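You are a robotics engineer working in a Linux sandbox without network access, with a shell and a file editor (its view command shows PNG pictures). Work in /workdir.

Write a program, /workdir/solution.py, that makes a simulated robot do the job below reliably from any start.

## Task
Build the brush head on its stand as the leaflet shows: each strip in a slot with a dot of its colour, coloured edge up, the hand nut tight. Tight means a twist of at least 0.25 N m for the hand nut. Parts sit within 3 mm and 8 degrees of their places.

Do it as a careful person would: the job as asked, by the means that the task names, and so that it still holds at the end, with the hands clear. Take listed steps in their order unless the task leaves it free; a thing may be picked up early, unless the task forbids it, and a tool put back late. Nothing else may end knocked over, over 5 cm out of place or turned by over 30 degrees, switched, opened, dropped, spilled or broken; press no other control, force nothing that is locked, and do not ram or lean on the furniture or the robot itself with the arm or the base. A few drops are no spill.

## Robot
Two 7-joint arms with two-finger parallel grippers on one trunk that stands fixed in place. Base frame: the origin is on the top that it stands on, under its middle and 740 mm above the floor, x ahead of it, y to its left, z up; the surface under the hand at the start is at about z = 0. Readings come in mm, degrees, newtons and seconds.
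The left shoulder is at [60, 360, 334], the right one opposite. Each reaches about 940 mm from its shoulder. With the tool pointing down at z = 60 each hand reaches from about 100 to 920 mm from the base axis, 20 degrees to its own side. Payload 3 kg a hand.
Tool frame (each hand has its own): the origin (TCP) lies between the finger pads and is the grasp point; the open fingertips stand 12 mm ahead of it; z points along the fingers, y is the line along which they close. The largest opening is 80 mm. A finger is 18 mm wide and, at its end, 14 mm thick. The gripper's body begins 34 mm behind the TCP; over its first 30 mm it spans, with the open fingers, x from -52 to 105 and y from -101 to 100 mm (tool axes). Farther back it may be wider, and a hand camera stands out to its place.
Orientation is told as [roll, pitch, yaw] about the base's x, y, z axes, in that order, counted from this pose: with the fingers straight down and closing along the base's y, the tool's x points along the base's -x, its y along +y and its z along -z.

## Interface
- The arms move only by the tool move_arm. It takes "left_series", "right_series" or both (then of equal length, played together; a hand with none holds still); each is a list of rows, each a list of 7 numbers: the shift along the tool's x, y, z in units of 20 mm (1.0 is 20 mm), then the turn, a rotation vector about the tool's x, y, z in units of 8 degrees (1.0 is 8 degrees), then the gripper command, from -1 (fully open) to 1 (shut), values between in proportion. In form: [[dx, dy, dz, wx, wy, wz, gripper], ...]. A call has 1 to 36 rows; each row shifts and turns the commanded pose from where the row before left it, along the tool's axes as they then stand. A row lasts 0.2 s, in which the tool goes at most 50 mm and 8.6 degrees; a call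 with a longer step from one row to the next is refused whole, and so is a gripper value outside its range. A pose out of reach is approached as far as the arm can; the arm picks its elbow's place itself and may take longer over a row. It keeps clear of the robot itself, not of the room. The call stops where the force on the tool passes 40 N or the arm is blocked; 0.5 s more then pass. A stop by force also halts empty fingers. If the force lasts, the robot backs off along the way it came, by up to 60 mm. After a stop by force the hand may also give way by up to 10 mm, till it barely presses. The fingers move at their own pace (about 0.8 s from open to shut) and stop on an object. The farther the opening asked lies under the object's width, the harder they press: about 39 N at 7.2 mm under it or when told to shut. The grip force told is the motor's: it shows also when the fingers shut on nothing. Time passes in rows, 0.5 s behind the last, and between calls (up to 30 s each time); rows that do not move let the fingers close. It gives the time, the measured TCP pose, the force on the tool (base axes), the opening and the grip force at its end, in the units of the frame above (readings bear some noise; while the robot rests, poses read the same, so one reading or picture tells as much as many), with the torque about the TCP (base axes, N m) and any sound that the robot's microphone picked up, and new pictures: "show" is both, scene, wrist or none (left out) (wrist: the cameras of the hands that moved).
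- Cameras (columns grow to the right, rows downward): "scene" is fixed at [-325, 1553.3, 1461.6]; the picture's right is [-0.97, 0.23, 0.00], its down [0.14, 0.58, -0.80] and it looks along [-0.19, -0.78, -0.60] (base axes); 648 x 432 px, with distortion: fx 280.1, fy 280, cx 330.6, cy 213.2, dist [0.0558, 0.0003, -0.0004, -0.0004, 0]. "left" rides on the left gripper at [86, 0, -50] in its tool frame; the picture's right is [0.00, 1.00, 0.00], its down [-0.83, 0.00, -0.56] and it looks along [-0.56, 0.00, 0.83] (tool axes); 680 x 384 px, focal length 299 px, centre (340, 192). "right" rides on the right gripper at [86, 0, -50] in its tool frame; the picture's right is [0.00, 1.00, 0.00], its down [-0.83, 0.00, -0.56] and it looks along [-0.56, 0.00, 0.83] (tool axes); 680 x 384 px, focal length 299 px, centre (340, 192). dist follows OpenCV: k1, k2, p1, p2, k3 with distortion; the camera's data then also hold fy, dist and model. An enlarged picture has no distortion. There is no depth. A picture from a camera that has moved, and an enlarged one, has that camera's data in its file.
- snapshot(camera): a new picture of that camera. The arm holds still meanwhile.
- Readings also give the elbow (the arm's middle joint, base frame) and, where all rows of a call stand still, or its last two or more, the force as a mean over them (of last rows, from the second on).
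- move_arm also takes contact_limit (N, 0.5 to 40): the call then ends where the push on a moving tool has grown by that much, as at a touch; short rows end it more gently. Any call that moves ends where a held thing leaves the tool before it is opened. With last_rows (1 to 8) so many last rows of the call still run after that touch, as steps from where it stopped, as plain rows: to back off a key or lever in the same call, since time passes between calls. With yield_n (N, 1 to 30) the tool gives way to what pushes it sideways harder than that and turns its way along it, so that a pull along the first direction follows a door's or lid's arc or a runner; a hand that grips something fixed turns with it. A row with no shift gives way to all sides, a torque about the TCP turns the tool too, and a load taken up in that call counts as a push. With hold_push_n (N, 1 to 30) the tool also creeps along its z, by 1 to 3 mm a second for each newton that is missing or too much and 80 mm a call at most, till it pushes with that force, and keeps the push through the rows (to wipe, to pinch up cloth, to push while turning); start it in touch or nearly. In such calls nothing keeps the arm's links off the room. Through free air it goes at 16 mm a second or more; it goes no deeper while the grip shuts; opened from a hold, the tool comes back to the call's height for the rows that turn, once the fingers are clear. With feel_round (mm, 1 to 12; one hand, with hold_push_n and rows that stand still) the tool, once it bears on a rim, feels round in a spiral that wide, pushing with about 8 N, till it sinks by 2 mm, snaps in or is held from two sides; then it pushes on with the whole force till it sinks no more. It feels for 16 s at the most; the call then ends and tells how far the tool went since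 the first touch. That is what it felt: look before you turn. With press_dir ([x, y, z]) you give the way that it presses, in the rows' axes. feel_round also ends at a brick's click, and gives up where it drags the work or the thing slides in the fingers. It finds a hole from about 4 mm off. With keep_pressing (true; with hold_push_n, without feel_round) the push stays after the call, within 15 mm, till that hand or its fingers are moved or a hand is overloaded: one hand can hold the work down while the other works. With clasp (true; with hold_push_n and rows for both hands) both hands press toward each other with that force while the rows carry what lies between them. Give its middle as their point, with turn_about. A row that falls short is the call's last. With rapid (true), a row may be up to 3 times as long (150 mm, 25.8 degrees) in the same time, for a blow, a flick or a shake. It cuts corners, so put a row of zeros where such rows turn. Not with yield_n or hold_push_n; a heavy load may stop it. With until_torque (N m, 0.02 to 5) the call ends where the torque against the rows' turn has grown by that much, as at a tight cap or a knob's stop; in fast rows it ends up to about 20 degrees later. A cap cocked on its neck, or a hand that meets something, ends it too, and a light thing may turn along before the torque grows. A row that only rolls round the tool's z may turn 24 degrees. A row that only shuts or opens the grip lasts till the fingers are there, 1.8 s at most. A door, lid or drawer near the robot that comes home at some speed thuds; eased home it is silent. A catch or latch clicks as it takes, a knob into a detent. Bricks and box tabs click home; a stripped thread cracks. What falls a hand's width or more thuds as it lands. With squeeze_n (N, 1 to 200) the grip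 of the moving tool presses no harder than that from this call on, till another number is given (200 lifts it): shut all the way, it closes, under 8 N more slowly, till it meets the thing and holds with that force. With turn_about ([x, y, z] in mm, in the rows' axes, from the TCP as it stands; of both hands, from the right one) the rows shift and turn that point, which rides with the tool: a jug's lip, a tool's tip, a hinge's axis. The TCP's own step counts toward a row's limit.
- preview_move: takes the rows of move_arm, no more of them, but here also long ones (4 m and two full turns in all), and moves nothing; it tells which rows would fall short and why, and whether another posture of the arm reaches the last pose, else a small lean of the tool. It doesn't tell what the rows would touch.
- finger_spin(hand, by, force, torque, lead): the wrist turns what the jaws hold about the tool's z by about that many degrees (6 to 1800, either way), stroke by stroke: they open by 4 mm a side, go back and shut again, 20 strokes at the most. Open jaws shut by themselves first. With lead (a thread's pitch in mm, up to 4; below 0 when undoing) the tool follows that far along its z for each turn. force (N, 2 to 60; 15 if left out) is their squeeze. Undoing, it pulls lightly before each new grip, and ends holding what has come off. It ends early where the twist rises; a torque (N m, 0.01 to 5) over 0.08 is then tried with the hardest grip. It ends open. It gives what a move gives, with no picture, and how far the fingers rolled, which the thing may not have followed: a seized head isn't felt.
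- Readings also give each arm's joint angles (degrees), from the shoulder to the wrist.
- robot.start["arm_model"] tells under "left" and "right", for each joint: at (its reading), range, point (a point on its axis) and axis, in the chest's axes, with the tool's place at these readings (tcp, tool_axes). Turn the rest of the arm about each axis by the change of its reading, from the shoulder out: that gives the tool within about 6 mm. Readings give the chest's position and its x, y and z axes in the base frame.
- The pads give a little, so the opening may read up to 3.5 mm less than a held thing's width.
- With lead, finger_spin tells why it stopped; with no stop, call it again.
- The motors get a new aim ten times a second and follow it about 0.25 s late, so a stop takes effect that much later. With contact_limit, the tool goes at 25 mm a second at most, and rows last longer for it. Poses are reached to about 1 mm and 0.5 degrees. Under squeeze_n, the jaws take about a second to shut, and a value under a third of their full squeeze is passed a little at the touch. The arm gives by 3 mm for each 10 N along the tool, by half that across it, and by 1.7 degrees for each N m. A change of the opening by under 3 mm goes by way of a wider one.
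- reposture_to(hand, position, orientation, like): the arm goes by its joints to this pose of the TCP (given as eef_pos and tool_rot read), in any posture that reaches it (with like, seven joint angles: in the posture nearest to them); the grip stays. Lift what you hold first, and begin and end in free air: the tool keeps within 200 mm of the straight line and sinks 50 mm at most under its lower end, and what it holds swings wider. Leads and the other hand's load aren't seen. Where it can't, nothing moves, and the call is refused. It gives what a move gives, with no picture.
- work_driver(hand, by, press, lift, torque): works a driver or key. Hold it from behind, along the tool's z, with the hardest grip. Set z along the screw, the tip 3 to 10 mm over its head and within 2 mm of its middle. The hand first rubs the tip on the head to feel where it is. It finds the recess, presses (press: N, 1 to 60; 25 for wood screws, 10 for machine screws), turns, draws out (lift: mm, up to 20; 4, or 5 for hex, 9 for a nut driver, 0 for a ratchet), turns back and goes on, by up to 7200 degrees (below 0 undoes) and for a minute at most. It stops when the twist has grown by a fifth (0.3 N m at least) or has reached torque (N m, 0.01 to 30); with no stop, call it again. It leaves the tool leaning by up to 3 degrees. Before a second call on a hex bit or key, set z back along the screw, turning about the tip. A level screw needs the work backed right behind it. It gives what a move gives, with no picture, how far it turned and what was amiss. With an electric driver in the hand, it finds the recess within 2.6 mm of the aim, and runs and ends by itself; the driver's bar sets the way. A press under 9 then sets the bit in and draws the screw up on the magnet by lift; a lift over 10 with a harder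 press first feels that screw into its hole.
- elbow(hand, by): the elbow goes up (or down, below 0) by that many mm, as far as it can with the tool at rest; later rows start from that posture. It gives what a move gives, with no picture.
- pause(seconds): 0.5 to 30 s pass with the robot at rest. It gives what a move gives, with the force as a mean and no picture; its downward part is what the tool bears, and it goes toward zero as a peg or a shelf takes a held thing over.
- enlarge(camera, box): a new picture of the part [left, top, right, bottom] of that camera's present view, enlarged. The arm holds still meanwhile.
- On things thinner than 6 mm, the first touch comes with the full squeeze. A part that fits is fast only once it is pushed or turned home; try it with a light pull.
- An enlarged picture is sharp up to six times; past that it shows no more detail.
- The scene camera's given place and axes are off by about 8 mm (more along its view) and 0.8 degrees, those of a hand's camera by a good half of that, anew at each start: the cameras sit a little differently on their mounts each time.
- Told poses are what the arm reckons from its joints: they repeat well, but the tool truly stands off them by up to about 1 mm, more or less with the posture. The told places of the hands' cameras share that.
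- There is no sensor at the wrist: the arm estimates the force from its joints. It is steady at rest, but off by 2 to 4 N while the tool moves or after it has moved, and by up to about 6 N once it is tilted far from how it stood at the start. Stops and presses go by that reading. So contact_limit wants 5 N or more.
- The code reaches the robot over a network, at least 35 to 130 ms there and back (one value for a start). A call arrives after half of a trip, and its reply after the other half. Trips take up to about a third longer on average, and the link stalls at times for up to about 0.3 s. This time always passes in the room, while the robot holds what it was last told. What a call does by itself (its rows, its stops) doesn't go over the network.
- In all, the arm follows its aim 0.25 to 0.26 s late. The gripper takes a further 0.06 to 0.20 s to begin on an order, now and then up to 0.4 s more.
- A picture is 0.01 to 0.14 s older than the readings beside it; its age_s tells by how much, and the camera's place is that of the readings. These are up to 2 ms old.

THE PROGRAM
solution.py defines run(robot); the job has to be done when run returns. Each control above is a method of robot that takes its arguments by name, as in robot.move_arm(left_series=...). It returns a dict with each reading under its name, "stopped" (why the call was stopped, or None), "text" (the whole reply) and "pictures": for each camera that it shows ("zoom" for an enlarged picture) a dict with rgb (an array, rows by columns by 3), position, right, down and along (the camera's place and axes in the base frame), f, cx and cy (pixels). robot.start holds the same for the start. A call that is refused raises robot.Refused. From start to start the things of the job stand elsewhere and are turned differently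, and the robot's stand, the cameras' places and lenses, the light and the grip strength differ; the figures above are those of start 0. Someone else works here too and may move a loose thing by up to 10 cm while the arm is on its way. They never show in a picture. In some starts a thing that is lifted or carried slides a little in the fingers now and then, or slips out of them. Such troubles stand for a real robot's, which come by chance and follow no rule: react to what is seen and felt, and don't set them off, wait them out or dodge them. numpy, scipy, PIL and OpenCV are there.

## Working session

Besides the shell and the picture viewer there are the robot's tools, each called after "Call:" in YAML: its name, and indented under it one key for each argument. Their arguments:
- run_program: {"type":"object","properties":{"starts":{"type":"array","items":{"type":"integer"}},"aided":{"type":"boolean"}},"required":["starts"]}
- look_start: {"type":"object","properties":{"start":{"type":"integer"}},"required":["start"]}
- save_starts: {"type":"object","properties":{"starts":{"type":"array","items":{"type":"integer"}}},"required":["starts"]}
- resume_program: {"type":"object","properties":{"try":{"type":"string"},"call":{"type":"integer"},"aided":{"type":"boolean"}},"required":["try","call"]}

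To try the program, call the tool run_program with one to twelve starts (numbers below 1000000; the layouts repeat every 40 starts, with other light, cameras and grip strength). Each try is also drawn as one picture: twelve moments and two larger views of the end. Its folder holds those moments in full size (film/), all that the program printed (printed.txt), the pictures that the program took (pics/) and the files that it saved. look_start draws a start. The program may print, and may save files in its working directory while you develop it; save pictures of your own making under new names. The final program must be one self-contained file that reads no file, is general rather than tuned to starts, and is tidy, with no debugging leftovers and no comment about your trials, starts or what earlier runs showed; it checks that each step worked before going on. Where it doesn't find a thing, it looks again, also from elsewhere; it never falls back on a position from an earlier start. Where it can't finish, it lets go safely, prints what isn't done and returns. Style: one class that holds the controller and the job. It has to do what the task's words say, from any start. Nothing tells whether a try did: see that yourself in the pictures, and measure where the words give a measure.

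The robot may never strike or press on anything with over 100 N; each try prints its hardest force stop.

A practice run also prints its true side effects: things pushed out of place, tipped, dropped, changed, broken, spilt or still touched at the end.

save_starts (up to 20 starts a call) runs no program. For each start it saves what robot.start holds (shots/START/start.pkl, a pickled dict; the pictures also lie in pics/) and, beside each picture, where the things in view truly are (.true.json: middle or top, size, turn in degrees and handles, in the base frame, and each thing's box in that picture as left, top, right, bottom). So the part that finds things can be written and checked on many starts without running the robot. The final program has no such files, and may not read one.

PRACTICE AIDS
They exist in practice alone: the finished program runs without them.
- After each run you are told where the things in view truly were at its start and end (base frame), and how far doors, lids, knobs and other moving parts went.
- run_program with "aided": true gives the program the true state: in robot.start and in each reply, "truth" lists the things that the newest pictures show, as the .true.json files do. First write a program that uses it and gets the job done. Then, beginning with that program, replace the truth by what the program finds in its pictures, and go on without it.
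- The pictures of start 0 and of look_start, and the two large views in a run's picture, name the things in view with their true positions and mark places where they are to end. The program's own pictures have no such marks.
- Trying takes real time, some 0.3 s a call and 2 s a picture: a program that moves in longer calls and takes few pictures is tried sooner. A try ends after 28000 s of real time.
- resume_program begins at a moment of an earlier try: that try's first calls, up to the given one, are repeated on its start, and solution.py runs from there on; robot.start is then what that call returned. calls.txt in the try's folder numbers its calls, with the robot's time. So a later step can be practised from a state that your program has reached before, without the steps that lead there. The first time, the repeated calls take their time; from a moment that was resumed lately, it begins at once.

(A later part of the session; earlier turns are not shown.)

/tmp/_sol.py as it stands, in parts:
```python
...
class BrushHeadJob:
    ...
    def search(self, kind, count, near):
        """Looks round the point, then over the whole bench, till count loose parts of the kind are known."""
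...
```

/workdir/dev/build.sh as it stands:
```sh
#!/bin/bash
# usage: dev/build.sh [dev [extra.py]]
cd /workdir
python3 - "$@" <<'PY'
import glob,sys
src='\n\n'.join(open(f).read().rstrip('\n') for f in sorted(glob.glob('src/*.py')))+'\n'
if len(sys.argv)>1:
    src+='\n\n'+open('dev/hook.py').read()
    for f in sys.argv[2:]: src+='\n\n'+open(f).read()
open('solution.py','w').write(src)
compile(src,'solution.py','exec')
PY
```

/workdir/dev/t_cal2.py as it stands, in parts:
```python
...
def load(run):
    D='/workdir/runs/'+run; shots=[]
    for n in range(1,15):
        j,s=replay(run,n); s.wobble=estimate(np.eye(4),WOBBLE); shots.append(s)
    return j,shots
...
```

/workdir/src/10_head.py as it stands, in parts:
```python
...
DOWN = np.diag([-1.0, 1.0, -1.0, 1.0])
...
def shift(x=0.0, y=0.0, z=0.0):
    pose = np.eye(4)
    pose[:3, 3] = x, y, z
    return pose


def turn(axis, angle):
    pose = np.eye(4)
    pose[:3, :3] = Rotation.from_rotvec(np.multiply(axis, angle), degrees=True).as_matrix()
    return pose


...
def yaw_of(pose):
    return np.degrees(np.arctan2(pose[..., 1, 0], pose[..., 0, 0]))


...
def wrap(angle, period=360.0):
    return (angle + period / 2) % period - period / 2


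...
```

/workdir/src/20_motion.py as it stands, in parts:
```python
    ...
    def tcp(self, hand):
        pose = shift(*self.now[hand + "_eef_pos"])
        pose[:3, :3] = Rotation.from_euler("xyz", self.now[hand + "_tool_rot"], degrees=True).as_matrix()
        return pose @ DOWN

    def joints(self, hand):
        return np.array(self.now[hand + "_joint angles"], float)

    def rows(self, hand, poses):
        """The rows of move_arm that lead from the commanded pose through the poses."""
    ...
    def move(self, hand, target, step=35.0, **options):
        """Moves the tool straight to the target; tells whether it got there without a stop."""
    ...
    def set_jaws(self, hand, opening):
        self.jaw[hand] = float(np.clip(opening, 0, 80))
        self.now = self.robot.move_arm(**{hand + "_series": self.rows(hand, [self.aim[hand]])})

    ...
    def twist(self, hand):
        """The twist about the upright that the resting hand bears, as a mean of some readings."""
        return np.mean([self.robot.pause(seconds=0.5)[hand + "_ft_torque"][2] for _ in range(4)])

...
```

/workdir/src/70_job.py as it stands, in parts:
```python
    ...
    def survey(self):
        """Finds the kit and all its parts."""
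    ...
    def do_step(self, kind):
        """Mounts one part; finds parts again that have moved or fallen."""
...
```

```bash
cd /workdir; python3 - <<'EOF'
import pickle
for n in (1,3,4,6,13,15,17,19,20,21,25,31,32,34,37):
    s=pickle.load(open(f'shots/{n}/start.pkl','rb')); print(n, s['left_eef_pos'], end='; ')
EOF
echo; for r in runs/02[0-5]_start{1,3,4,6,13,15,17,19,20,21,25,31,32,34,37}; do [ -f $r/printed.txt ] && echo $r $(tail -1 $r/printed.txt); done; grep -h "left_eef_pos" -m1 runs/039_start1/calls.txt | head -2; python3 -c "
import pickle
for n in (1,3): print(pickle.load(open(f'/workdir/runs/039_start{n}/start.pkl','rb'))['left_eef_pos'])"; grep -n "click\|crack\|sound\|heard" runs/032_start1012/log.txt | head -20; grep -c . runs/032_start1012/log.txt; grep -h -o "sound[^]]*\]" runs/0[23]*/log.txt | sort | uniq -c | sort -rn | head
```

```text
1 [554.3, 379.3, 257.0]; 3 [370.0, 441.5, 265.4]; 4 [521.4, 423.7, 316.7]; 6 [427.8, 417.9, 361.5]; 13 [416.9, 519.0, 366.3]; 15 [523.0, 366.9, 331.1]; 17 [536.4, 318.2, 318.8]; 19 [416.1, 334.2, 356.7]; 20 [451.4, 266.9, 355.7]; 21 [505.3, 335.1, 284.3]; 25 [465.5, 380.2, 311.7]; 31 [425.2, 363.9, 347.2]; 32 [404.8, 508.9, 366.1]; 34 [583.0, 335.9, 334.0]; 37 [582.4, 365.4, 334.6]; 
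runs/020_start1 t=1258 calls=911 shots=204 cpu=57
runs/022_start1 t=1854 calls=1202 shots=244 cpu=423
runs/020_start3 t=944 calls=584 shots=123 cpu=42
runs/020_start4 t=894 calls=533 shots=107 cpu=32
runs/022_start6 t=1913 calls=1051 shots=183 cpu=402
runs/020_start13 t=1030 calls=664 shots=139 cpu=41
runs/022_start15 t=1616 calls=1026 shots=191 cpu=255
runs/023_start17 t=890 calls=585 shots=110 cpu=44
runs/023_start19 t=1384 calls=675 shots=126 cpu=57
runs/024_start19 t=983 calls=657 shots=118 cpu=57
runs/023_start20 t=955 calls=582 shots=110 cpu=46
runs/023_start21 t=940 calls=622 shots=120 cpu=44
runs/023_start25 t=946 calls=627 shots=118 cpu=53
runs/023_start31 t=948 calls=632 shots=120 cpu=59
runs/020_start32 t=883 calls=566 shots=111 cpu=44
runs/023_start34 t=892 calls=580 shots=110 cpu=42
runs/024_start37 t=1049 calls=689 shots=124 cpu=82
[554.3, 379.3, 257.0]
[370.0, 441.5, 265.4]
1490
```

```bash
cd /workdir; grep -h "  ! " runs/0[23]*/log.txt | sed 's/^ *[0-9.]* *[0-9]* *//' | cut -c1-150 | sed 's/\[[-0-9., ]*\]//g; s/[0-9.]\+//g' | sort | uniq -c | sort -rn | head -20; grep -n -A12 "> tighten" runs/032_start1012/log.txt | cut -c1-220 | head -40; python3 -c "
import pickle
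s=pickle.load(open('/workdir/runs/039_start1/start.pkl','rb')); print(s['text'][:1500]); print([k for k in s]); print(s['truth'][0])"
```

```text
    181 ! move_arm stopped in row  (left hand): the force on the tool changed by as much as was asked; the commanded pose now lies on the row's line, as far 
     68 ! move_arm stopped in row  (right hand): the force on the tool changed by as much as was asked; the commanded pose now lies on the row's line, as far
     58 ! finger_spin the twist at the wrist rose to the torque asked for    
     50 ! move_arm stopped in row  (left hand): the force on the tool changed by as much as was asked; the commanded pose now lies on the row's line, as far
     46 ! move_arm None ['heard: thud']   
     33 ! move_arm stopped in row  (right hand): the force on the tool changed by as much as was asked; the commanded pose now lies on the row's line, as fa
     25 ! finger_spin the jaws are shut, and hold nothing    
     24 ! move_arm stopped in row  (right hand): the force on the tool passed its limit at  N (the readings are from after the stop); the commanded pose is
     10 ! finger_spin it turns too hard, or the strokes slip, at about  N m    
      6 ! reposture_to stopped (left hand): the held thing left the tool; the commanded pose is now the measured one ['heard: thud']  [
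      6 ! move_arm stopped in row  (left hand): the force on the tool passed its limit at  N (the readings are from after the stop); the commanded pose is 
      6 ! move_arm stopped in row  (left hand): the force on the tool passed its limit at  N (the readings are from after the stop); the commanded pose is
      5 ! reposture_to stopped (left hand): the held thing left the tool; the commanded pose is now the measured one ['heard: thud']  [-
      5 ! finger_spin the grip shut on nothing    
      4 ! reposture_to stopped (right hand): the held thing left the tool; the commanded pose is now the measured one ['heard: thud']  [
      4 ! reposture_to stopped (right hand): the force on the tool passed its limit at  N (the readings are from after the stop); the commanded pose is now 
      4 ! move_arm stopped in row  (right hand): the force on the tool passed its limit at  N (the readings are from after the stop); the commanded pose i
      3 ! move_arm stopped in row  (right hand): the held thing left the tool; the commanded pose is now the measured one   [, -
      3 ! move_arm stopped in row  (left hand): the held thing left the tool; the commanded pose is now the measured one   [-, , 
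      3 ! finger_spin it has come off its thread and is still held    
1472: 716.3  582     > tighten right [365.4  95.4 151.5]
1473- 716.3  582      > spin right 1 0.50
1474- 849.4  585         ! finger_spin the twist at the wrist rose to the torque asked for [] [365.9, 95.2, 157.9] [1.0, 2.1, 0.9] 58.0
1475- 887.2  585      < spin -> None  (0.2s)
1476- 924.6  609      > nut_stands_fast right
1477- 970.4  659      < nut_stands_fast -> True  (0.1s)
1478- 970.4  659     < tighten -> True  (0.4s)
1479- 982.5  663     > check_seat right nut [365.4  95.4 151.5] True
1480- 982.5  663      > find_on_stand right nut [365.4  95.4 151.5]
1481- 982.5  664       fit [113] <nut [364.7  95.1 151.6] t1 y-140 s0.96/84> d [ 0.8 -0.2  0.1  0.7  1.  -0.1] 
1482- 982.5  664      < find_on_stand -> <nut [364.7  95.1 151.6] t1 y-140 s0.96/84>  (0.0s)
1483- 982.5  664     < check_seat -> True  (0.0s)
1484- 982.5  664    < leave_on_stand -> True  (0.5s)
t: 0.0
left_eef_pos: [554.3, 379.3, 257.0]
left_tool_rot: [0.0, 0.0, 0.0]
left_force: [0.0, 0.0, 0.0]
left_ft_torque: [0.0, 0.0, 0.0]
left_opening: 80.0
left_gripper_force: 0.0
left_joint angles: [-0.6, -3.5, -1.6, 134.6, -0.1, 48.9, -2.1]
left_elbow: [123.0, 363.0, 653.9]
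right_eef_pos: [513.5, -161.0, 305.5]
right_tool_rot: [0.0, 0.0, 0.0]
right_force: [0.0, 0.0, 0.0]
right_ft_torque: [0.0, 0.0, 0.0]
right_opening: 80.0
right_gripper_force: 0.0
right_joint angles: [19.0, -7.2, 4.6, 131.0, 0.7, 56.2, 23.1]
right_elbow: [96.9, -340.0, 657.9]
chest position: [0.1, 0.0, 334.1]
chest axes: [[1.0, 0.0, 0.0], [0.0, 1.0, 0.0], [0.0, 0.0, 1.0]]
['stopped', 'text', 't', 'left_eef_pos', 'left_tool_rot', 'left_force', 'left_ft_torque', 'left_opening', 'left_gripper_force', 'left_joint angles', 'left_elbow', 'right_eef_pos', 'right_tool_rot', 'right_force', 'right_ft_torque', 'right_opening', 'right_gripper_force', 'right_joint angles', 'right_elbow', 'chest position', 'chest axes', 'truth', 'pictures', 'arm_model']
{'name': 'slotted hub', 'centre': [249.0, 58.0, 37.0], 'size': [58.0, 58.0, 50.0], 'yaw': -84.0, 'tilt': 0, 'foot_top_z': [12.0, 62.0]}
```

```bash
cd /workdir; cat > dev/x_bare.py <<'EOF'
VAR = {554.3: 1, 370.0: 1, 404.8: 3, 583.0: 3, 582.4: 3}
LISTS = {1: ('ring', 'flange', 'hub', 'flange', 'ring', 'nut'), 2: ('ring', 'flange', 'hub', 'flange', 'ring', 'washer', 'nut'),
         3: ('ring', 'ring', 'flange', 'hub', 'flange', 'washer', 'nut')}
class Probe(DevJob):
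    def tr(s, hand): return {t['name']: t for t in s.robot.snapshot(camera=hand)['truth']}
    def st(s, hand):
        y = s.tr(hand); g = lambda n: y[n]['yaw'] if n in y else np.nan
        return np.array([g('hand nut'), g('thick washer'), g('slotted hub')], float), int(y['hand nut']['centre'][2]), int(y['thick washer']['centre'][2]) if 'thick washer' in y else 0
    def seats(s, kind):
        if kind == 'nut': return [s.stand.pose @ shift(z=140) @ turn(Z, yaw) for yaw in range(0, 360, 30)]
        return super().seats(kind)
    def tighten(s, hand, seat):
        arm = s.arm[hand]
        limit = arm.high[6] if arm.axes[6] @ arm.tool[:3, 2] > 0 else arm.low[6]
        room = lambda: abs(limit - s.joints(hand)[6]) - 6
        st = lambda: s.st(hand)
        S = Record(tot=0.0, last=st()[0][0], w0=st()[0][1])
        print('variant', s.var, hand, 'on tip', st(), 'grip', s.now[hand + '_gripper_force'])
        def note(a):
            r = st(); y = r[0][0]; S.tot += a + wrap(S.last - y - a); S.last = y; return r
        for i in range(5):
            s.now = s.robot.finger_spin(hand=hand, by=400, force=15, torque=0.3, lead=1.5)
            s.aim[hand], s.jaw[hand] = s.tcp(hand), s.now[hand + '_opening']
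            r = note(400); print('%d:z%d%s' % (S.tot, r[1], '!' * bool(s.now['stopped'])), end=' ')
            if s.now['stopped']: print(s.now['stopped']); break
        xy = s.tcp(hand)[:2, 3].copy()
        def roll(a):
            n = int(np.ceil(abs(a) / 23 + 1e-6)); poses = [s.aim[hand] @ turn(Z, a * (k + 1) / n) for k in range(n)]
            s.now = s.robot.move_arm(**{hand + '_series': s.rows(hand, poses)}); s.aim[hand] = poses[-1]
            assert not s.now['stopped'], s.now['stopped']
        def grip(want):
            s.set_jaws(hand, 50); roll(room() - want)
            h = yaw_of(s.aim[hand]); y = st()[0][0]
            pose = turn(Z, h + wrap(y + 8 - h, 45) + 180) @ DOWN; pose[:3, 3] = *xy, 160.46 - S.tot / 240 + 7
            s.move(hand, pose, 5); s.set_jaws(hand, 0)
        S.zs = None
        def step(a):
            s.move(hand, s.aim[hand] @ turn(Z, a)); t = s.twist(hand); b = S.tot; r = note(a)
            zs = '' if r[1:] == S.zs else '(z%d/%d)' % r[1:]; S.zs = r[1:]
            print('%d%s:%d%s' % (S.tot, '' if np.isnan(r[0][1]) else 'w%d' % wrap(S.w0 - r[0][1]), 100 * t, zs), end=' ')
            return (S.tot - b) / a, t
        for push in (0, 4, -2.5):
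            grip(280); print('\npush', push, end=' ')
            if push: s.move(hand, shift(z=-push) @ s.aim[hand], 2); print('F', s.now[hand + '_force'][2], end=' ')
            for i in range(17):
                share, t = step(15)
                if (share < 0.6 and i > 0) or t > 0.5: break
            print('\n  back', end=' ')
            s.set_jaws(hand, 50); s.move(hand, shift(z=push) @ s.aim[hand], 2); s.set_jaws(hand, 0)
            for a in (-2, -2, -2, -2, -4, -4, -8, -8, -16, -16, -40): step(a)
        s.set_jaws(hand, 54)
        raise KeyboardInterrupt
    def run(s):
        s.var = VAR.get(s.now['left_eef_pos'][0], 2)
        s.survey()
        try:
            for kind in LISTS[s.var]: s.do_step(kind)
        except KeyboardInterrupt: pass
DevJob = Probe
EOF
dev/build.sh dev dev/x_bare.py
```

```text
(no output)
```

Call:
run_program:
  starts: [3,4,13,17,20,21,25,32,34]
  aided: true

```text
start 3: the program ran to its end; ended at 988 s after 727 calls; force stops 0; side effects: none; picture: runs/040_start3/film.png
truly, at the start (base frame, mm): slotted hub middle [439.0, 510.0, 31.0], turned 178.0 degrees; spacer ring middle [284.0, 474.0, 20.0], turned 136.0 degrees; spacer ring middle [258.0, 287.0, 20.0], turned 17.0 degrees; end flange middle [246.0, 162.0, 16.0], turned 23.0 degrees; red brush strip middle [318.0, 355.0, 37.0], turned -90.0 degrees; blue brush strip middle [318.0, 35.0, 37.0], turned -90.0 degrees; red brush strip middle [362.0, 355.0, 37.0], turned -90.0 degrees; blue brush strip middle [362.0, 35.0, 37.0], turned -90.0 degrees; red brush strip middle [406.0, 355.0, 37.0], turned -90.0 degrees; blue brush strip middle [406.0, 35.0, 37.0], turned -90.0 degrees; red brush strip middle [450.0, 355.0, 37.0],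 turned -90.0 degrees; blue brush strip middle [450.0, 35.0, 37.0], turned -90.0 degrees; leaflet middle [604.0, 177.0, 133.0], turned -92.0 degrees; dressing stand middle [365.0, 195.0, 85.0], turned -90.0 degrees; cup hinge middle [470.0, -145.0, 31.0], turned -90.0 degrees; brush head kit board middle [340.0, 195.0, 12.0], turned -90.0 degrees
truly, at the end (base frame, mm): slotted hub middle [366.0, 195.0, 91.0], turned -90.0 degrees; spacer ring middle [365.0, 195.0, 132.0], turned 82.0 degrees; end flange middle [366.0, 196.0, 120.0], turned 152.0 degrees; end flange middle [366.0, 195.0, 62.0], turned 69.0 degrees; red brush strip middle [318.0, 355.0, 37.0], turned -90.0 degrees; blue brush strip middle [318.0, 35.0, 37.0], turned -90.0 degrees; red brush strip middle [362.0, 355.0, 37.0], turned -90.0 degrees; blue brush strip middle [362.0, 35.0, 37.0], turned -90.0 degrees; red brush strip middle [406.0, 355.0, 37.0], turned -90.0 degrees; blue brush strip middle [406.0, 35.0, 37.0], turned -90.0 degrees; red brush strip middle [450.0, 355.0, 37.0], turned -90.0 degrees; blue brush strip middle [450.0, 35.0, 37.0], turned -90.0 degrees; thick washer middle [250.0, 240.0, 22.0], turned -90.0 degrees; hand nut middle [365.0, 195.0, 152.0], turned -8.0 degrees; dressing stand middle [365.0, 195.0, 85.0], turned -90.0 degrees; brush head kit board middle [340.0, 195.0, 12.0], turned -90.0 degrees
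variant 1 right on tip (array([-112.,  -90.,  -90.]), 160, 22) grip 38.4
400:z159 800:z157 1199:z155 1596:z154 1991:z152 
push 0 2006w0:-1(z152/22) 2021w0:-7 2036w0:-3 2051w0:-13 2066w0:-17 2081w0:-8 2096w0:-5 2110w0:-3 2125w0:0 2140w0:1 2148w0:3 
  back 2147w0:-21 2145w0:-20 2143w0:-23 2140w0:-17 2136w0:-5 2132w0:-5 2124w0:3 2116w0:-2 2100w0:5 2084w0:2 2044w0:5 
push 4 F 9.5 2058w0:-3 2073w0:-17 2088w0:-8 2103w0:-2 2118w0:-8 2133w0:0 2148w0:21 2160w0:25(z151/22) 2161w0:55 
  back 2159w0:-23 2158w0:-30 2156w0:-27(z152/22) 2154w0:-29 2150w0:-28 2146w0:-31 2138w0:-11 2130w0:-6 2113w0:-22 2097w0:-4 2057w0:-14 
push -2.5 F -3.6 2072w0:-6 2087w0:-16 2102w0:-6 2117w0:-12 2132w0:5 2147w0:18 2160w0:27(z151/22) 2160w0:10 
  back 2159w0:-34 2157w0:-28 2155w0:-25(z152/22) 2153w0:-31 2149w0:-25 2145w0:-23 2137w0:-13 2129w0:7 2113w0:1 2096w0:0 2056w0:-19 t=988 calls=727 shots=67 cpu=37

start 4: the program ran to its end; ended at 988 s after 745 calls; force stops 0; side effects: none; picture: runs/040_start4/film.png
truly, at the start (base frame, mm): slotted hub middle [154.0, 178.0, 25.0], turned -50.0 degrees; end flange middle [311.0, 368.0, 16.0], turned -123.0 degrees; spacer ring middle [202.0, -14.0, 16.0], turned -66.0 degrees; end flange middle [141.0, -157.0, 4.0], turned -19.0 degrees; red brush strip middle [318.0, 255.0, 37.0], turned -90.0 degrees; blue brush strip middle [318.0, -65.0, 37.0], turned -90.0 degrees; red brush strip middle [362.0, 255.0, 37.0], turned -90.0 degrees; blue brush strip middle [362.0, -65.0, 37.0], turned -90.0 degrees; red brush strip middle [406.0, 255.0, 37.0], turned -90.0 degrees; blue brush strip middle [406.0, -65.0, 37.0], turned -90.0 degrees; red brush strip middle [450.0, 255.0, 37.0], turned -90.0 degrees; blue brush strip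 middle [450.0, -65.0, 37.0], turned -90.0 degrees; hand nut middle [266.0, -116.0, 20.0], turned -86.0 degrees; cup hinge middle [470.0, -245.0, 31.0], turned -90.0 degrees; leaflet middle [597.0, 200.0, 133.0], turned -89.0 degrees; cup hinge middle [470.0, -325.0, 31.0], turned -90.0 degrees
truly, at the end (base frame, mm): slotted hub middle [365.0, 95.0, 91.0], turned -86.0 degrees; spacer ring middle [365.0, 95.0, 132.0], turned 172.0 degrees; end flange middle [365.0, 95.0, 120.0], turned -89.0 degrees; end flange middle [364.0, 95.0, 62.0], turned 88.0 degrees; red brush strip middle [318.0, 255.0, 37.0], turned -90.0 degrees; blue brush strip middle [318.0, -65.0, 37.0], turned -90.0 degrees; red brush strip middle [362.0, 255.0, 37.0], turned -90.0 degrees; blue brush strip middle [362.0, -65.0, 37.0], turned -90.0 degrees; red brush strip middle [406.0, 255.0, 37.0], turned -90.0 degrees; blue brush strip middle [406.0, -65.0, 37.0], turned -90.0 degrees; red brush strip middle [450.0, 255.0, 37.0], turned -90.0 degrees; blue brush strip middle [450.0, -65.0, 37.0], turned -90.0 degrees; thick washer middle [365.0, 95.0, 142.0], turned 104.0 degrees; hand nut middle [365.0, 95.0, 152.0], turned 168.0 degrees; dressing stand middle [365.0, 95.0, 85.0], turned -90.0 degrees; brush head kit board middle [340.0, 95.0, 12.0], turned -90.0 degrees
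variant 2 left on tip (array([143.,  93., -90.]), 160, 142) grip 42.0
397:z159 797:z157 1198:z156 1598:z154 1998:z152 
push 0 2013w0:2(z152/142) 2029w0:-6 2043w0:10 2058w0:1 2074w0:-1 2089w0:2 2104w0:-1 2119w0:-3 2135w1:-1 2150w1:8 2165w2:8(z151/142) 2180w3:12(z151/141) 2195w4:-5 2210w5:16 2225w6:13 2239w7:52 
  back 2238w6:-6 2237w6:4 2236w5:-10 2236w5:-5 2235w4:0 2231w3:-7 2223w2:-8 2215w1:-3 2199w0:7 2183w-2:-4 2143w-3:-17(z152/142) 
push 4 F 14.1 2158w-3:-8 2173w-2:-13(z151/141) 2188w-1:13 2202w1:7 2217w2:5 2232w4:18 2236w4:1 
  back 2234w3:-14 2232w2:-16 2230w1:-7 2228w0:-14 2224w-1:-3 2220w-2:1 2212w-3:-5 2204w-4:-12 2187w-5:-13 2171w-6:-2 2130w-7:-7(z152/142) 
push -2.5 F -2.4 2145w-7:-7 2160w-6:-2 2175w-5:14(z151/141) 2190w-4:2 2205w-3:0 2220w-2:16 2235w0:7 2239w0:20 
  back 2237w-1:4 2235w-2:-7 2233w-3:-12 2231w-4:-1 2227w-6:3 2223w-7:-7 2215w-8:-2 2207w-9:3 2191w-9:-7 2175w-10:6 2135w-11:15(z152/142) t=987 calls=745 shots=69 cpu=34

start 13: the program ran to its end; ended at 1097 s after 815 calls; force stops 0; side effects: none; picture: runs/040_start13/film.png
truly, at the start (base frame, mm): slotted hub middle [350.0, 450.0, 37.0], turned -90.0 degrees; spacer ring middle [431.0, 478.0, 20.0], turned -105.0 degrees; end flange middle [252.0, 502.0, 11.0], turned 69.0 degrees; red brush strip middle [318.0, 355.0, 37.0], turned -90.0 degrees; blue brush strip middle [318.0, 35.0, 37.0], turned -90.0 degrees; red brush strip middle [362.0, 355.0, 37.0], turned -90.0 degrees; blue brush strip middle [362.0, 35.0, 37.0], turned -90.0 degrees; red brush strip middle [406.0, 355.0, 37.0], turned -90.0 degrees; blue brush strip middle [406.0, 35.0, 37.0], turned -90.0 degrees; red brush strip middle [450.0, 355.0, 37.0], turned -90.0 degrees; blue brush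 strip middle [450.0, 35.0, 37.0], turned -90.0 degrees; hand nut middle [176.0, 282.0, 8.0], turned 13.0 degrees; leaflet middle [601.0, 158.0, 133.0], turned -88.0 degrees; cup hinge middle [470.0, -145.0, 31.0], turned -90.0 degrees; dressing stand middle [365.0, 195.0, 85.0], turned -90.0 degrees; cup hinge middle [470.0, -225.0, 31.0], turned -90.0 degrees
truly, at the end (base frame, mm): slotted hub middle [365.0, 196.0, 91.0], turned -86.0 degrees; spacer ring middle [365.0, 195.0, 50.0], turned -135.0 degrees; end flange middle [365.0, 196.0, 120.0], turned -47.0 degrees; spacer ring middle [365.0, 195.0, 132.0], turned 152.0 degrees; end flange middle [365.0, 195.0, 62.0], turned -135.0 degrees; red brush strip middle [318.0, 355.0, 37.0], turned -90.0 degrees; blue brush strip middle [318.0, 35.0, 37.0], turned -90.0 degrees; red brush strip middle [362.0, 355.0, 37.0], turned -90.0 degrees; blue brush strip middle [362.0, 35.0, 37.0], turned -90.0 degrees; red brush strip middle [406.0, 355.0, 37.0], turned -90.0 degrees; blue brush strip middle [406.0, 35.0, 37.0], turned -90.0 degrees; red brush strip middle [450.0, 355.0, 37.0], turned -90.0 degrees; blue brush strip middle [450.0, 35.0, 37.0], turned -90.0 degrees; thick washer middle [365.0, 195.0, 142.0], turned 161.0 degrees; hand nut middle [365.0, 196.0, 152.0], turned -161.0 degrees; dressing stand middle [365.0, 196.0, 85.0], turned -90.0 degrees
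variant 2 right on tip (array([173., 153., -90.]), 160, 142) grip 40.3
399:z159 798:z157 1196:z156 1595:z154 1989:z152 
push 0 2004w0:-4(z152/142) 2019w0:-22 2034w0:-12 2049w0:-10 2064w0:-10 2079w0:0 2094w1:8 2109w1:7 2124w1:0 2139w2:7 2154w3:-5 2168w4:0(z151/141) 2183w4:7 2198w5:13 2213w7:7 2223w8:-1 2227w9:16 
  back 2225w8:-3 2224w6:0 2222w5:-9 2220w5:0 2216w4:-3 2212w3:-3 2204w2:0 2196w1:-3 2180w0:-12 2164w-1:-9(z151/142) 2123w-2:-19(z152/142) 
push 4 F 8.5 2138w-2:-6 2146w-1:1 
  back 2144w-2:6 2142w-2:-7 2140w-3:-16 2138w-3:3 2134w-4:9 2130w-4:0 2122w-4:-2 2114w-5:-25 2098w-5:-5 2082w-6:-2 2042w-6:-8 
push -2.5 F -8.6 2057w-6:-16 2071w-6:5 2087w-6:-4 2102w-5:-9 2117w-5:3 2132w-4:9 2147w-4:2 2161w-3:-2 2177w-2:13(z151/141) 2192w-1:5 2207w0:6 2222w1:13 2229w2:64 
  back 2228w1:-12 2227w0:4 2227w0:16 2227w0:9 2225w-1:-7 2221w-2:-18 2213w-4:-7 2205w-4:7 2189w-6:4 2173w-7:-18 2134w-8:-9(z152/142) t=1097 calls=815 shots=80 cpu=45

start 17: the program ran to its end; ended at 986 s after 788 calls; force stops 0; side effects: none; picture: runs/040_start17/film.png
truly, at the start (base frame, mm): slotted hub middle [362.0, 382.0, 37.0], turned -124.0 degrees; end flange middle [162.0, 220.0, 4.0], turned -35.0 degrees; red brush strip middle [318.0, 255.0, 37.0], turned -90.0 degrees; blue brush strip middle [318.0, -65.0, 37.0], turned -90.0 degrees; blue brush strip middle [362.0, -65.0, 37.0], turned -90.0 degrees; blue brush strip middle [406.0, -65.0, 37.0], turned -90.0 degrees; red brush strip middle [450.0, 255.0, 37.0], turned -90.0 degrees; cup hinge middle [470.0, -245.0, 31.0], turned -90.0 degrees; leaflet middle [613.0, 115.0, 133.0], turned -89.0 degrees; cup hinge middle [470.0, -325.0, 31.0], turned -90.0 degrees; dressing stand middle [365.0, 95.0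, 85.0], turned -90.0 degrees; brush head kit board middle [340.0, 95.0, 12.0], turned -90.0 degrees; door rail middle [315.0, -328.0, 9.0], turned 0.0 degrees; plain stile middle [355.0, -404.0, 9.0], turned 0.0 degrees
truly, at the end (base frame, mm): slotted hub middle [366.0, 95.0, 91.0], turned 94.0 degrees; end flange middle [365.0, 95.0, 62.0], turned 66.0 degrees; spacer ring middle [365.0, 96.0, 132.0], turned 134.0 degrees; end flange middle [366.0, 96.0, 120.0], turned 124.0 degrees; red brush strip middle [318.0, 255.0, 37.0], turned -90.0 degrees; blue brush strip middle [318.0, -65.0, 37.0], turned -90.0 degrees; red brush strip middle [362.0, 255.0, 37.0], turned -90.0 degrees; blue brush strip middle [362.0, -65.0, 37.0], turned -90.0 degrees; blue brush strip middle [406.0, -65.0, 37.0], turned -90.0 degrees; red brush strip middle [450.0, 255.0, 37.0], turned -90.0 degrees; blue brush strip middle [450.0, -65.0, 37.0], turned -90.0 degrees; thick washer middle [365.0, 95.0, 142.0], turned -100.0 degrees; hand nut middle [366.0, 95.0, 152.0], turned 65.0 degrees; dressing stand middle [366.0, 95.0, 85.0], turned -90.0 degrees; brush head kit board middle [340.0, 95.0, 12.0], turned -90.0 degrees; leaflet middle [613.0, 115.0, 133.0], turned -89.0 degrees
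variant 2 left on tip (array([  -7., -108.,   90.]), 160, 142) grip 25.1
399:z159 798:z157 1198:z155 1598:z154 1998:z152 
push 0 2013w0:1(z152/142) 2028w0:4 2043w0:12 2058w0:2 2073w0:1 2088w0:14 2103w0:17 2118w1:18 2133w1:-2 2148w2:-2 2163w3:13(z151/142) 2178w4:10(z151/141) 2193w5:19 2208w6:28 2218w7:17 2221w8:30 
  back 2219w7:10 2217w6:4 2215w5:12 2213w4:16 2209w3:5 2205w2:12 2197w2:-5 2189w1:3 2173w0:4 2157w-1:4(z152/142) 2117w-2:14 
push 4 F 12.0 2132w-1:8 2146w-1:0 2160w0:11(z151/142) 2173w1:14(z151/141) 2185w2:21 2199w3:13 2214w4:8 2229w6:18 2230w6:49 
  back 2229w5:1 2228w5:1 2227w4:6 2226w3:10 2226w2:5 2225w2:2 2220w1:-6 2212w0:17 2196w-1:10 2180w-2:10 2140w-4:0(z152/142) 
push -2.5 F -5.7 2154w-3:10 2169w-2:4(z151/141) 2184w-1:9 2192w0:9 
  back 2191w-1:8 2189w-2:4 2187w-3:4 2185w-3:9 2180w-4:17 2177w-5:7 2169w-5:6 2161w-6:12(z151/142) 2145w-7:8(z152/142) 2129w-7:0 2089w-8:9 t=986 calls=788 shots=77 cpu=39

start 20: the program ran to its end; ended at 1026 s after 770 calls; force stops 0; side effects: none; picture: runs/040_start20/film.png
truly, at the start (base frame, mm): slotted hub middle [321.0, 443.0, 25.0], turned 135.0 degrees; spacer ring middle [266.0, 71.0, 20.0], turned -169.0 degrees; end flange middle [271.0, 343.0, 16.0], turned 17.0 degrees; spacer ring middle [251.0, -184.0, 20.0], turned -127.0 degrees; end flange middle [180.0, 39.0, 4.0], turned -99.0 degrees; red brush strip middle [318.0, 255.0, 37.0], turned -90.0 degrees; blue brush strip middle [318.0, -65.0, 37.0], turned -90.0 degrees; red brush strip middle [362.0, 255.0, 37.0], turned -90.0 degrees; blue brush strip middle [362.0, -65.0, 37.0], turned -90.0 degrees; red brush strip middle [406.0, 255.0, 37.0], turned -90.0 degrees; blue brush strip middle [406.0, -65.0, 37.0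], turned -90.0 degrees; red brush strip middle [450.0, 255.0, 37.0], turned -90.0 degrees; blue brush strip middle [450.0, -65.0, 37.0], turned -90.0 degrees; thick washer middle [250.0, 140.0, 22.0], turned -90.0 degrees; hand nut middle [361.0, -145.0, 20.0], turned -66.0 degrees; leaflet middle [603.0, 168.0, 133.0], turned -93.0 degrees
truly, at the end (base frame, mm): slotted hub middle [365.0, 95.0, 91.0], turned 94.0 degrees; spacer ring middle [364.0, 95.0, 132.0], turned 79.0 degrees; end flange middle [365.0, 96.0, 62.0], turned 141.0 degrees; end flange middle [365.0, 96.0, 120.0], turned 175.0 degrees; red brush strip middle [318.0, 255.0, 37.0], turned -90.0 degrees; blue brush strip middle [318.0, -65.0, 37.0], turned -90.0 degrees; red brush strip middle [362.0, 255.0, 37.0], turned -90.0 degrees; blue brush strip middle [362.0, -65.0, 37.0], turned -90.0 degrees; red brush strip middle [406.0, 255.0, 37.0], turned -90.0 degrees; blue brush strip middle [406.0, -65.0, 37.0], turned -90.0 degrees; red brush strip middle [450.0, 255.0, 37.0], turned -90.0 degrees; blue brush strip middle [450.0, -65.0, 37.0], turned -90.0 degrees; thick washer middle [364.0, 95.0, 142.0], turned 9.0 degrees; hand nut middle [365.0, 95.0, 152.0], turned 29.0 degrees; dressing stand middle [365.0, 95.0, 85.0], turned -90.0 degrees; brush head kit board middle [340.0, 95.0, 12.0], turned -90.0 degrees
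variant 2 left on tip (array([-22.,   1.,  90.]), 160, 142) grip 36.8
399:z159 796:z157 1187:z156 1587:z154 1987:z152 
push 0 2002w0:-32(z152/142) 2017w0:-22 2032w0:-21 2047w0:-26 2063w0:-33 2077w0:-33 2092w0:-32 2107w0:-18 2122w1:-22 2137w2:-26 2152w2:-27 2167w3:-18(z151/141) 2182w4:-12 2197w5:-9 2212w6:-16 2220w7:-7 
  back 2218w6:-9 2216w5:-18 2214w4:-15 2212w3:-17 2208w2:-17 2204w1:-26 2196w1:-17 2188w0:-22 2172w-1:-21 2156w-2:-2(z152/142) 2116w-3:-6 
push 4 F 7.5 2123w-3:-12 2138w-2:-1 2153w-1:-11 2168w-1:-4(z151/141) 2183w0:-7 2198w2:-9 2213w3:-10 2228w5:0 2236w5:47 
  back 2236w5:-19 2236w5:-11 2236w5:-34 2235w4:-20 2231w3:-19 2227w1:-14 2219w0:-21 2211w-1:-19 2195w-2:-24 2179w-3:-26 2139w-4:-19(z152/142) 
push -2.5 F -6.6 2153w-3:-3 2168w-2:-6(z151/142) 2183w-1:-6(z151/141) 2198w0:-19 2211w1:-11 2212w2:-13 
  back 2211w1:-9 2209w0:-15 2207w-1:-14 2205w-2:-13 2201w-3:-19 2197w-3:-11 2189w-4:-19 2180w-5:-17 2165w-6:-17(z151/142) 2149w-7:-21(z152/142) 2109w-8:0 t=1026 calls=770 shots=73 cpu=37

start 21: the program ran to its end; ended at 984 s after 748 calls; force stops 0; side effects: none; picture: runs/040_start21/film.png
truly, at the start (base frame, mm): slotted hub middle [219.0, 319.0, 37.0], turned 129.0 degrees; spacer ring middle [429.0, 361.0, 20.0], turned 128.0 degrees; end flange middle [102.0, 132.0, 4.0], turned 85.0 degrees; spacer ring middle [181.0, -102.0, 8.0], turned -46.0 degrees; end flange middle [205.0, 69.0, 14.0], turned -49.0 degrees; red brush strip middle [318.0, 255.0, 37.0], turned -90.0 degrees; blue brush strip middle [318.0, -65.0, 37.0], turned -90.0 degrees; red brush strip middle [362.0, 255.0, 37.0], turned -90.0 degrees; blue brush strip middle [362.0, -65.0, 37.0], turned -90.0 degrees; red brush strip middle [406.0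, 255.0, 37.0], turned -90.0 degrees; blue brush strip middle [406.0, -65.0, 37.0], turned -90.0 degrees; red brush strip middle [450.0, 255.0, 37.0], turned -90.0 degrees; blue brush strip middle [450.0, -65.0, 37.0], turned -90.0 degrees; thick washer middle [250.0, 140.0, 22.0], turned -90.0 degrees; hand nut middle [256.0, -179.0, 20.0], turned 57.0 degrees; leaflet middle [603.0, 40.0, 133.0], turned -91.0 degrees
truly, at the end (base frame, mm): slotted hub middle [365.0, 95.0, 91.0], turned -177.0 degrees; spacer ring middle [365.0, 95.0, 132.0], turned 18.0 degrees; end flange middle [366.0, 95.0, 62.0], turned 175.0 degrees; end flange middle [366.0, 95.0, 120.0], turned 127.0 degrees; red brush strip middle [318.0, 255.0, 37.0], turned -90.0 degrees; blue brush strip middle [318.0, -65.0, 37.0], turned -90.0 degrees; red brush strip middle [362.0, 255.0, 37.0], turned -90.0 degrees; blue brush strip middle [362.0, -65.0, 37.0], turned -90.0 degrees; red brush strip middle [406.0, 255.0, 37.0], turned -90.0 degrees; blue brush strip middle [406.0, -65.0, 37.0], turned -90.0 degrees; red brush strip middle [450.0, 255.0, 37.0], turned -90.0 degrees; blue brush strip middle [450.0, -65.0, 37.0], turned -90.0 degrees; thick washer middle [365.0, 95.0, 142.0], turned -84.0 degrees; hand nut middle [365.0, 95.0, 152.0], turned 128.0 degrees; dressing stand middle [365.0, 95.0, 85.0], turned -91.0 degrees; brush head kit board middle [340.0, 95.0, 12.0], turned -90.0 degrees
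variant 2 left on tip (array([  96.,  -91., -180.]), 160, 142) grip 25.6
401:z159 802:z157 1202:z155 1603:z154 2003:z152 
push 0 2018w0:-2(z152/142) 2033w0:-4 2048w0:7 2063w0:1 2079w0:5 2094w0:0 2109w0:11 2124w1:7 2139w1:13 2154w2:-3 2169w3:11(z151/141) 2184w4:11 2199w5:16 2214w6:13 2229w7:26 2233w8:32 
  back 2232w7:10 2232w6:5 2231w6:5 2231w6:3 2231w5:16 2227w4:-10 2219w3:4 2212w2:2 2195w1:14 2179w0:10 2139w-1:12(z152/142) 
push 4 F 10.4 2154w0:6 2169w1:8(z151/141) 2184w2:7 2198w3:16 2213w5:23 2225w6:11 2226w7:17 
  back 2224w6:-4 2222w5:-1 2220w4:10 2218w3:2 2214w2:-16 2210w1:-8 2202w0:-6 2194w-1:4 2178w-2:3 2162w-3:1(z151/142) 2122w-4:-4(z152/142) 
push -2.5 F -4.2 2137w-3:8 2152w-3:-4 2167w-2:6(z151/142) 2182w-1:14(z151/141) 2197w0:12 2212w1:12 2227w3:19 2232w4:11 
  back 2230w3:14 2228w2:5 2226w1:-3 2224w0:10 2220w-1:8 2217w-3:1 2209w-4:0 2201w-5:-4 2185w-6:2 2169w-6:13 2128w-7:12(z152/142) t=984 calls=748 shots=69 cpu=34

start 25: the program ran to its end; ended at 1009 s after 797 calls; force stops 0; side effects: none; picture: runs/040_start25/film.png
truly, at the start (base frame, mm): slotted hub middle [445.0, 366.0, 37.0], turned -155.0 degrees; spacer ring middle [462.0, 68.0, 20.0], turned -105.0 degrees; spacer ring middle [246.0, -99.0, 20.0], turned 179.0 degrees; end flange middle [96.0, -4.0, 4.0], turned -171.0 degrees; blue brush strip middle [318.0, -65.0, 37.0], turned -90.0 degrees; red brush strip middle [362.0, 255.0, 37.0], turned -90.0 degrees; blue brush strip middle [362.0, -65.0, 37.0], turned -90.0 degrees; red brush strip middle [406.0, 255.0, 37.0], turned -90.0 degrees; blue brush strip middle [406.0, -65.0, 37.0], turned -90.0 degrees; red brush strip middle [450.0, 255.0, 37.0], turned -90.0 degrees; blue brush strip middle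 [450.0, -65.0, 37.0], turned -90.0 degrees; leaflet middle [605.0, 69.0, 133.0], turned -87.0 degrees; cup hinge middle [470.0, -245.0, 31.0], turned -90.0 degrees; cup hinge middle [470.0, -325.0, 31.0], turned -90.0 degrees; dressing stand middle [365.0, 95.0, 85.0], turned -90.0 degrees; brush head kit board middle [340.0, 95.0, 12.0], turned -90.0 degrees
truly, at the end (base frame, mm): slotted hub middle [364.0, 95.0, 91.0], turned -176.0 degrees; spacer ring middle [363.0, 94.0, 50.0], turned 83.0 degrees; end flange middle [364.0, 94.0, 62.0], turned -49.0 degrees; spacer ring middle [363.0, 95.0, 132.0], turned 66.0 degrees; end flange middle [364.0, 95.0, 120.0], turned 48.0 degrees; red brush strip middle [318.0, 255.0, 37.0], turned -90.0 degrees; blue brush strip middle [318.0, -65.0, 37.0], turned -90.0 degrees; red brush strip middle [362.0, 255.0, 37.0], turned -90.0 degrees; blue brush strip middle [362.0, -65.0, 37.0], turned -90.0 degrees; red brush strip middle [406.0, 255.0, 37.0], turned -90.0 degrees; blue brush strip middle [406.0, -65.0, 37.0], turned -90.0 degrees; red brush strip middle [450.0, 255.0, 37.0], turned -90.0 degrees; blue brush strip middle [450.0, -65.0, 37.0], turned -90.0 degrees; thick washer middle [363.0, 94.0, 142.0], turned -17.0 degrees; hand nut middle [364.0, 95.0, 152.0], turned -83.0 degrees; dressing stand middle [364.0, 95.0, 85.0], turned -90.0 degrees
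variant 2 right on tip (array([-142.,  -26.,  180.]), 160, 142) grip 44.1
401:z159 802:z157 1203:z155 1604:z154 2006:z152 
push 0 2021w0:4(z152/142) 2036w0:-14 2051w0:-9 2066w0:-1 2081w0:3 2096w0:1 2111w0:9 2126w1:0 2141w1:13 2156w2:4 2171w3:0(z151/141) 2186w4:7 2201w5:16 2216w6:6 2231w8:20 2237w8:14 
  back 2235w7:-3 2232w6:0 2230w5:-12 2228w4:0 2224w3:-1 2220w2:-7 2212w1:-12 2204w0:-1 2187w-1:9 2171w-2:6 2131w-3:5(z152/142) 
push 4 F 10.8 2145w-3:5 2160w-2:-4(z151/142) 2173w-1:2(z151/141) 2184w0:-4 2199w1:4 2214w3:2 2228w4:5 2237w5:92 
  back 2236w4:-1 2236w4:4 2235w4:-6 2234w3:3 2230w1:-3 2226w0:-17 2218w-1:-15 2211w-2:0 2194w-3:13 2179w-4:13 2138w-6:-2(z152/142) 
push -2.5 F -4.9 2153w-5:3 2168w-4:-14(z151/142) 2183w-3:4(z151/141) 2197w-2:3 2205w-1:5 
  back 2204w-2:2 2202w-3:-1 2199w-3:4 2197w-4:-4 2194w-5:0 2190w-6:-2 2182w-6:-9 2173w-7:-11 2158w-8:0(z152/142) 2142w-8:7 2101w-9:-2 t=1009 calls=797 shots=79 cpu=42

start 32: the program ran to its end; ended at 1022 s after 808 calls; force stops 0; side effects: none; picture: runs/040_start32/film.png
truly, at the start (base frame, mm): slotted hub middle [435.0, 476.0, 37.0], turned 24.0 degrees; spacer ring middle [279.0, 356.0, 20.0], turned -156.0 degrees; end flange middle [199.0, 436.0, 13.0], turned 111.0 degrees; spacer ring middle [254.0, 151.0, 20.0], turned 113.0 degrees; red brush strip middle [318.0, 355.0, 37.0], turned -90.0 degrees; blue brush strip middle [318.0, 35.0, 37.0], turned -90.0 degrees; red brush strip middle [362.0, 355.0, 37.0], turned -90.0 degrees; blue brush strip middle [362.0, 35.0, 37.0], turned -90.0 degrees; red brush strip middle [406.0, 355.0, 37.0], turned -90.0 degrees; blue brush strip middle [406.0, 35.0, 37.0], turned -90.0 degrees; red brush strip middle [450.0, 355.0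, 37.0], turned -90.0 degrees; blue brush strip middle [450.0, 35.0, 37.0], turned -90.0 degrees; hand nut middle [370.0, -72.0, 20.0], turned -71.0 degrees; leaflet middle [603.0, 183.0, 133.0], turned -93.0 degrees; cup hinge middle [470.0, -145.0, 31.0], turned -90.0 degrees; dressing stand middle [365.0, 195.0, 85.0], turned -90.0 degrees
truly, at the end (base frame, mm): slotted hub middle [365.0, 195.0, 107.0], turned 94.0 degrees; spacer ring middle [366.0, 195.0, 66.0], turned 127.0 degrees; end flange middle [365.0, 195.0, 136.0], turned 68.0 degrees; spacer ring middle [366.0, 195.0, 50.0], turned 32.0 degrees; end flange middle [365.0, 195.0, 78.0], turned -92.0 degrees; red brush strip middle [318.0, 355.0, 37.0], turned -90.0 degrees; blue brush strip middle [318.0, 35.0, 37.0], turned -90.0 degrees; red brush strip middle [362.0, 355.0, 37.0], turned -90.0 degrees; blue brush strip middle [362.0, 35.0, 37.0], turned -90.0 degrees; red brush strip middle [406.0, 355.0, 37.0], turned -90.0 degrees; blue brush strip middle [406.0, 35.0, 37.0], turned -90.0 degrees; red brush strip middle [450.0, 355.0, 37.0], turned -90.0 degrees; blue brush strip middle [450.0, 35.0, 37.0], turned -90.0 degrees; thick washer middle [365.0, 194.0, 142.0], turned 44.0 degrees; hand nut middle [365.0, 195.0, 152.0], turned 16.0 degrees; dressing stand middle [365.0, 195.0, 85.0], turned -90.0 degrees
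variant 3 right on tip (array([-7., 36., 90.]), 160, 142) grip 45.1
400:z159 799:z157 1199:z155 1596:z154 1993:z152 
push 0 2008w0:-8(z152/142) 2023w0:5 2038w0:-12 2053w0:-1 2068w0:-3 2083w0:10 2098w0:-2 2113w0:10 2128w0:0 2143w1:6 2158w1:-2 2173w2:13(z151/141) 2188w3:19 2203w4:3 2218w5:20 2233w6:20 2248w7:34 
  back 2247w6:-3 2246w5:4 2245w4:0 2245w4:1 2244w4:-2 2241w2:0 2233w1:10 2225w0:0 2209w-1:-1 2193w-2:-2 2153w-4:4(z152/142) 
push 4 F 8.7 2168w-3:12(z151/141) 2183w-2:4 2198w-1:15 2213w1:9 2228w2:14 2242w4:29 2242w4:2 
  back 2240w3:7 2238w2:1 2236w1:13 2234w0:11 2230w-2:9 2226w-3:10 2218w-4:0 2210w-5:10 2194w-5:4 2178w-5:14 2138w-6:3(z152/142) 
push -2.5 F -4.2 2153w-5:11 2168w-4:10(z151/142) 2182w-4:7(z151/141) 2198w-2:22 2212w-1:17 2227w0:17 2240w2:26 2241w2:22 
  back 2239w1:4 2237w0:0 2235w-1:12 2233w-2:2 2229w-4:0 2225w-5:-3 2217w-6:0 2209w-6:1 2193w-7:8 2177w-7:7 2137w-8:9(z152/142) t=1022 calls=808 shots=80 cpu=44

start 34: the program ran to its end; ended at 951 s after 748 calls; force stops 0; side effects: none; picture: runs/040_start34/film.png
truly, at the start (base frame, mm): slotted hub middle [325.0, 367.0, 25.0], turned 103.0 degrees; spacer ring middle [416.0, 366.0, 8.0], turned 40.0 degrees; end flange middle [180.0, 195.0, 4.0], turned -94.0 degrees; spacer ring middle [394.0, -194.0, 20.0], turned -65.0 degrees; end flange middle [136.0, -81.0, 4.0], turned -110.0 degrees; red brush strip middle [318.0, 205.0, 37.0], turned -90.0 degrees; blue brush strip middle [318.0, -115.0, 37.0], turned -90.0 degrees; red brush strip middle [362.0, 205.0, 37.0], turned -90.0 degrees; blue brush strip middle [362.0, -115.0, 37.0], turned -90.0 degrees; red brush strip middle [406.0, 205.0, 37.0], turned -90.0 degrees; blue brush strip middle [406.0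, -115.0, 37.0], turned -90.0 degrees; red brush strip middle [450.0, 205.0, 37.0], turned -90.0 degrees; blue brush strip middle [450.0, -115.0, 37.0], turned -90.0 degrees; thick washer middle [250.0, 90.0, 22.0], turned -90.0 degrees; hand nut middle [176.0, -174.0, 8.0], turned 147.0 degrees; cup hinge middle [470.0, -295.0, 31.0], turned -90.0 degrees
truly, at the end (base frame, mm): slotted hub middle [365.0, 46.0, 107.0], turned 3.0 degrees; spacer ring middle [365.0, 45.0, 50.0], turned -45.0 degrees; end flange middle [364.0, 46.0, 78.0], turned -45.0 degrees; end flange middle [365.0, 46.0, 136.0], turned 157.0 degrees; red brush strip middle [318.0, 205.0, 37.0], turned -90.0 degrees; blue brush strip middle [318.0, -115.0, 37.0], turned -90.0 degrees; red brush strip middle [362.0, 205.0, 37.0], turned -90.0 degrees; blue brush strip middle [362.0, -115.0, 37.0], turned -90.0 degrees; red brush strip middle [406.0, 205.0, 37.0], turned -90.0 degrees; blue brush strip middle [406.0, -115.0, 37.0], turned -90.0 degrees; red brush strip middle [450.0, 205.0, 37.0], turned -90.0 degrees; blue brush strip middle [450.0, -115.0, 37.0], turned -90.0 degrees; thick washer middle [365.0, 46.0, 142.0], turned 70.0 degrees; hand nut middle [365.0, 46.0, 152.0], turned -54.0 degrees; dressing stand middle [365.0, 46.0, 85.0], turned -91.0 degrees; brush head kit board middle [340.0, 45.0, 12.0], turned -90.0 degrees
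variant 3 left on tip (array([-68.,  64.,   0.]), 160, 142) grip 32.4
401:z159 802:z157 1203:z155 1603:z154 2004:z152 
push 0 2019w0:-13(z152/142) 2034w0:-11 2049w0:-11 2064w0:-8 2079w0:-14 2094w0:-8 2109w0:-14 2124w1:-6 2139w1:-12 2154w2:6 2169w3:-6(z151/142) 2184w3:6(z151/141) 2199w4:1 2214w5:1 2229w6:11 2243w7:23 2249w8:51 
  back 2248w7:-6 2248w6:-10 2247w6:-13 2246w5:-9 2246w5:-3 2244w4:-17 2235w3:-11 2227w1:-12 2212w0:-12 2196w-1:-11 2156w-3:-20(z152/142) 
push 4 F 12.6 2170w-2:-5(z151/141) 2186w-1:-4 2201w0:8 2216w2:-1 2230w3:1 2245w5:2 2249w6:31 
  back 2247w4:-13 2246w3:-16 2244w2:-26 2242w1:1 2237w-1:-16 2234w-2:-16 2226w-3:-14 2218w-4:-17 2202w-4:-7 2186w-4:-18 2146w-5:-9(z152/142) 
push -2.5 F -7.4 2161w-4:9 2176w-3:-4(z151/141) 2191w-2:0 2206w-1:-2 2220w1:2 2236w3:3 2249w4:7 2250w5:4 
  back 2248w4:-19 2246w2:-15 2244w1:-19 2242w0:-19 2238w-1:-10 2234w-2:-6 2226w-3:-17 2218w-4:-8 2202w-5:-22 2186w-6:-22 2146w-6:-2(z152/142) t=951 calls=748 shots=69 cpu=32
```

```bash
cd /workdir; cat > /tmp/z.py <<'EOF'
import pickle,re,glob,numpy as np
rows=pickle.load(open('/tmp/rows.pkl','rb'))
out={151:[],152:[]}
for c,n,_ in rows:
    a,b=n.split('_'); f=f'runs/{a}_start{b}/log.txt'
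    L=open(f).read().split('\n')
    res={}
    for i,l in enumerate(L):
        m=re.search(r'> find_on_stand \w+ (\w+) \[(.*?)\]',l)
        if m:
            seat=np.array(m[2].split(),float)
            for l2 in L[i+1:i+8]:
                m2=re.search(r'< find_on_stand -> <\w+ \[(.*?)\] t(\d+)',l2)
                if m2:
                    p=np.array(m2[1].split(),float)
                    res[m[1] if m[1] in('red','blue') and 0 else (m[1],int(round(seat[2]/4)))]=res.get((m[1],int(round(seat[2]/4))),[])+[(p[2]-seat[2],p[2])]; break
    g=lambda kind,lo,hi:np.mean([v[-1][0] if kind not in('red','blue') else np.mean([x[0] for x in v]) for (k,z),v in res.items() if k==kind and lo<=z*4<=hi] or [np.nan])
    r=[g('ring',40,60),g('flange',55,70),g('hub',80,100),g('red',80,100),g('blue',80,100),g('flange',110,130),g('ring',120,140),g('washer',130,150),g('nut',140,160)]
    out[int(c)].append(r)
    if c==152: print(n,np.round(r,2))
for c in out:
    a=np.array(out[c]); print(c,len(a),np.round(np.nanmedian(a,0),2),np.round(np.nanstd(a,0),2))
EOF
python3 /tmp/z.py
```

```text
023_21 [ 0.   -0.1   0.5  -0.45 -0.7   0.2  -0.2   0.3   0.4 ]
023_29 [ 0.4  -0.1   0.7  -0.55 -0.52  0.6   0.2   0.5   0.1 ]
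024_37 [-0.3   0.3   0.7  -0.48 -0.58  0.5   0.3  -0.3   0.2 ]
025_87 [ 0.5  0.4  0.6 -0.5 -0.6 -0.2  0.2  0.5  0.5]
025_88 [-0.3  -0.2   0.7  -0.55 -0.7   0.2  -0.1   0.5   0.7 ]
026_150 [-0.1 -0.2  0.6  nan  nan  0.2  0.2  0.4  0.6]
026_156 [-0.1  0.4  0.7  nan  nan -0.1  0.1 -0.5  0.8]
151 42 [ 0.3   0.3   0.6  -0.5  -0.56  0.4   0.2  -0.2   0.  ] [0.23 0.28 0.12 0.07 0.09 0.41 0.33 0.28 0.29]
152 7 [-0.1 -0.1  0.7 -0.5 -0.6  0.2  0.2  0.4  0.5] [0.29 0.26 0.07 0.04 0.07 0.27 0.17 0.39 0.24]
```

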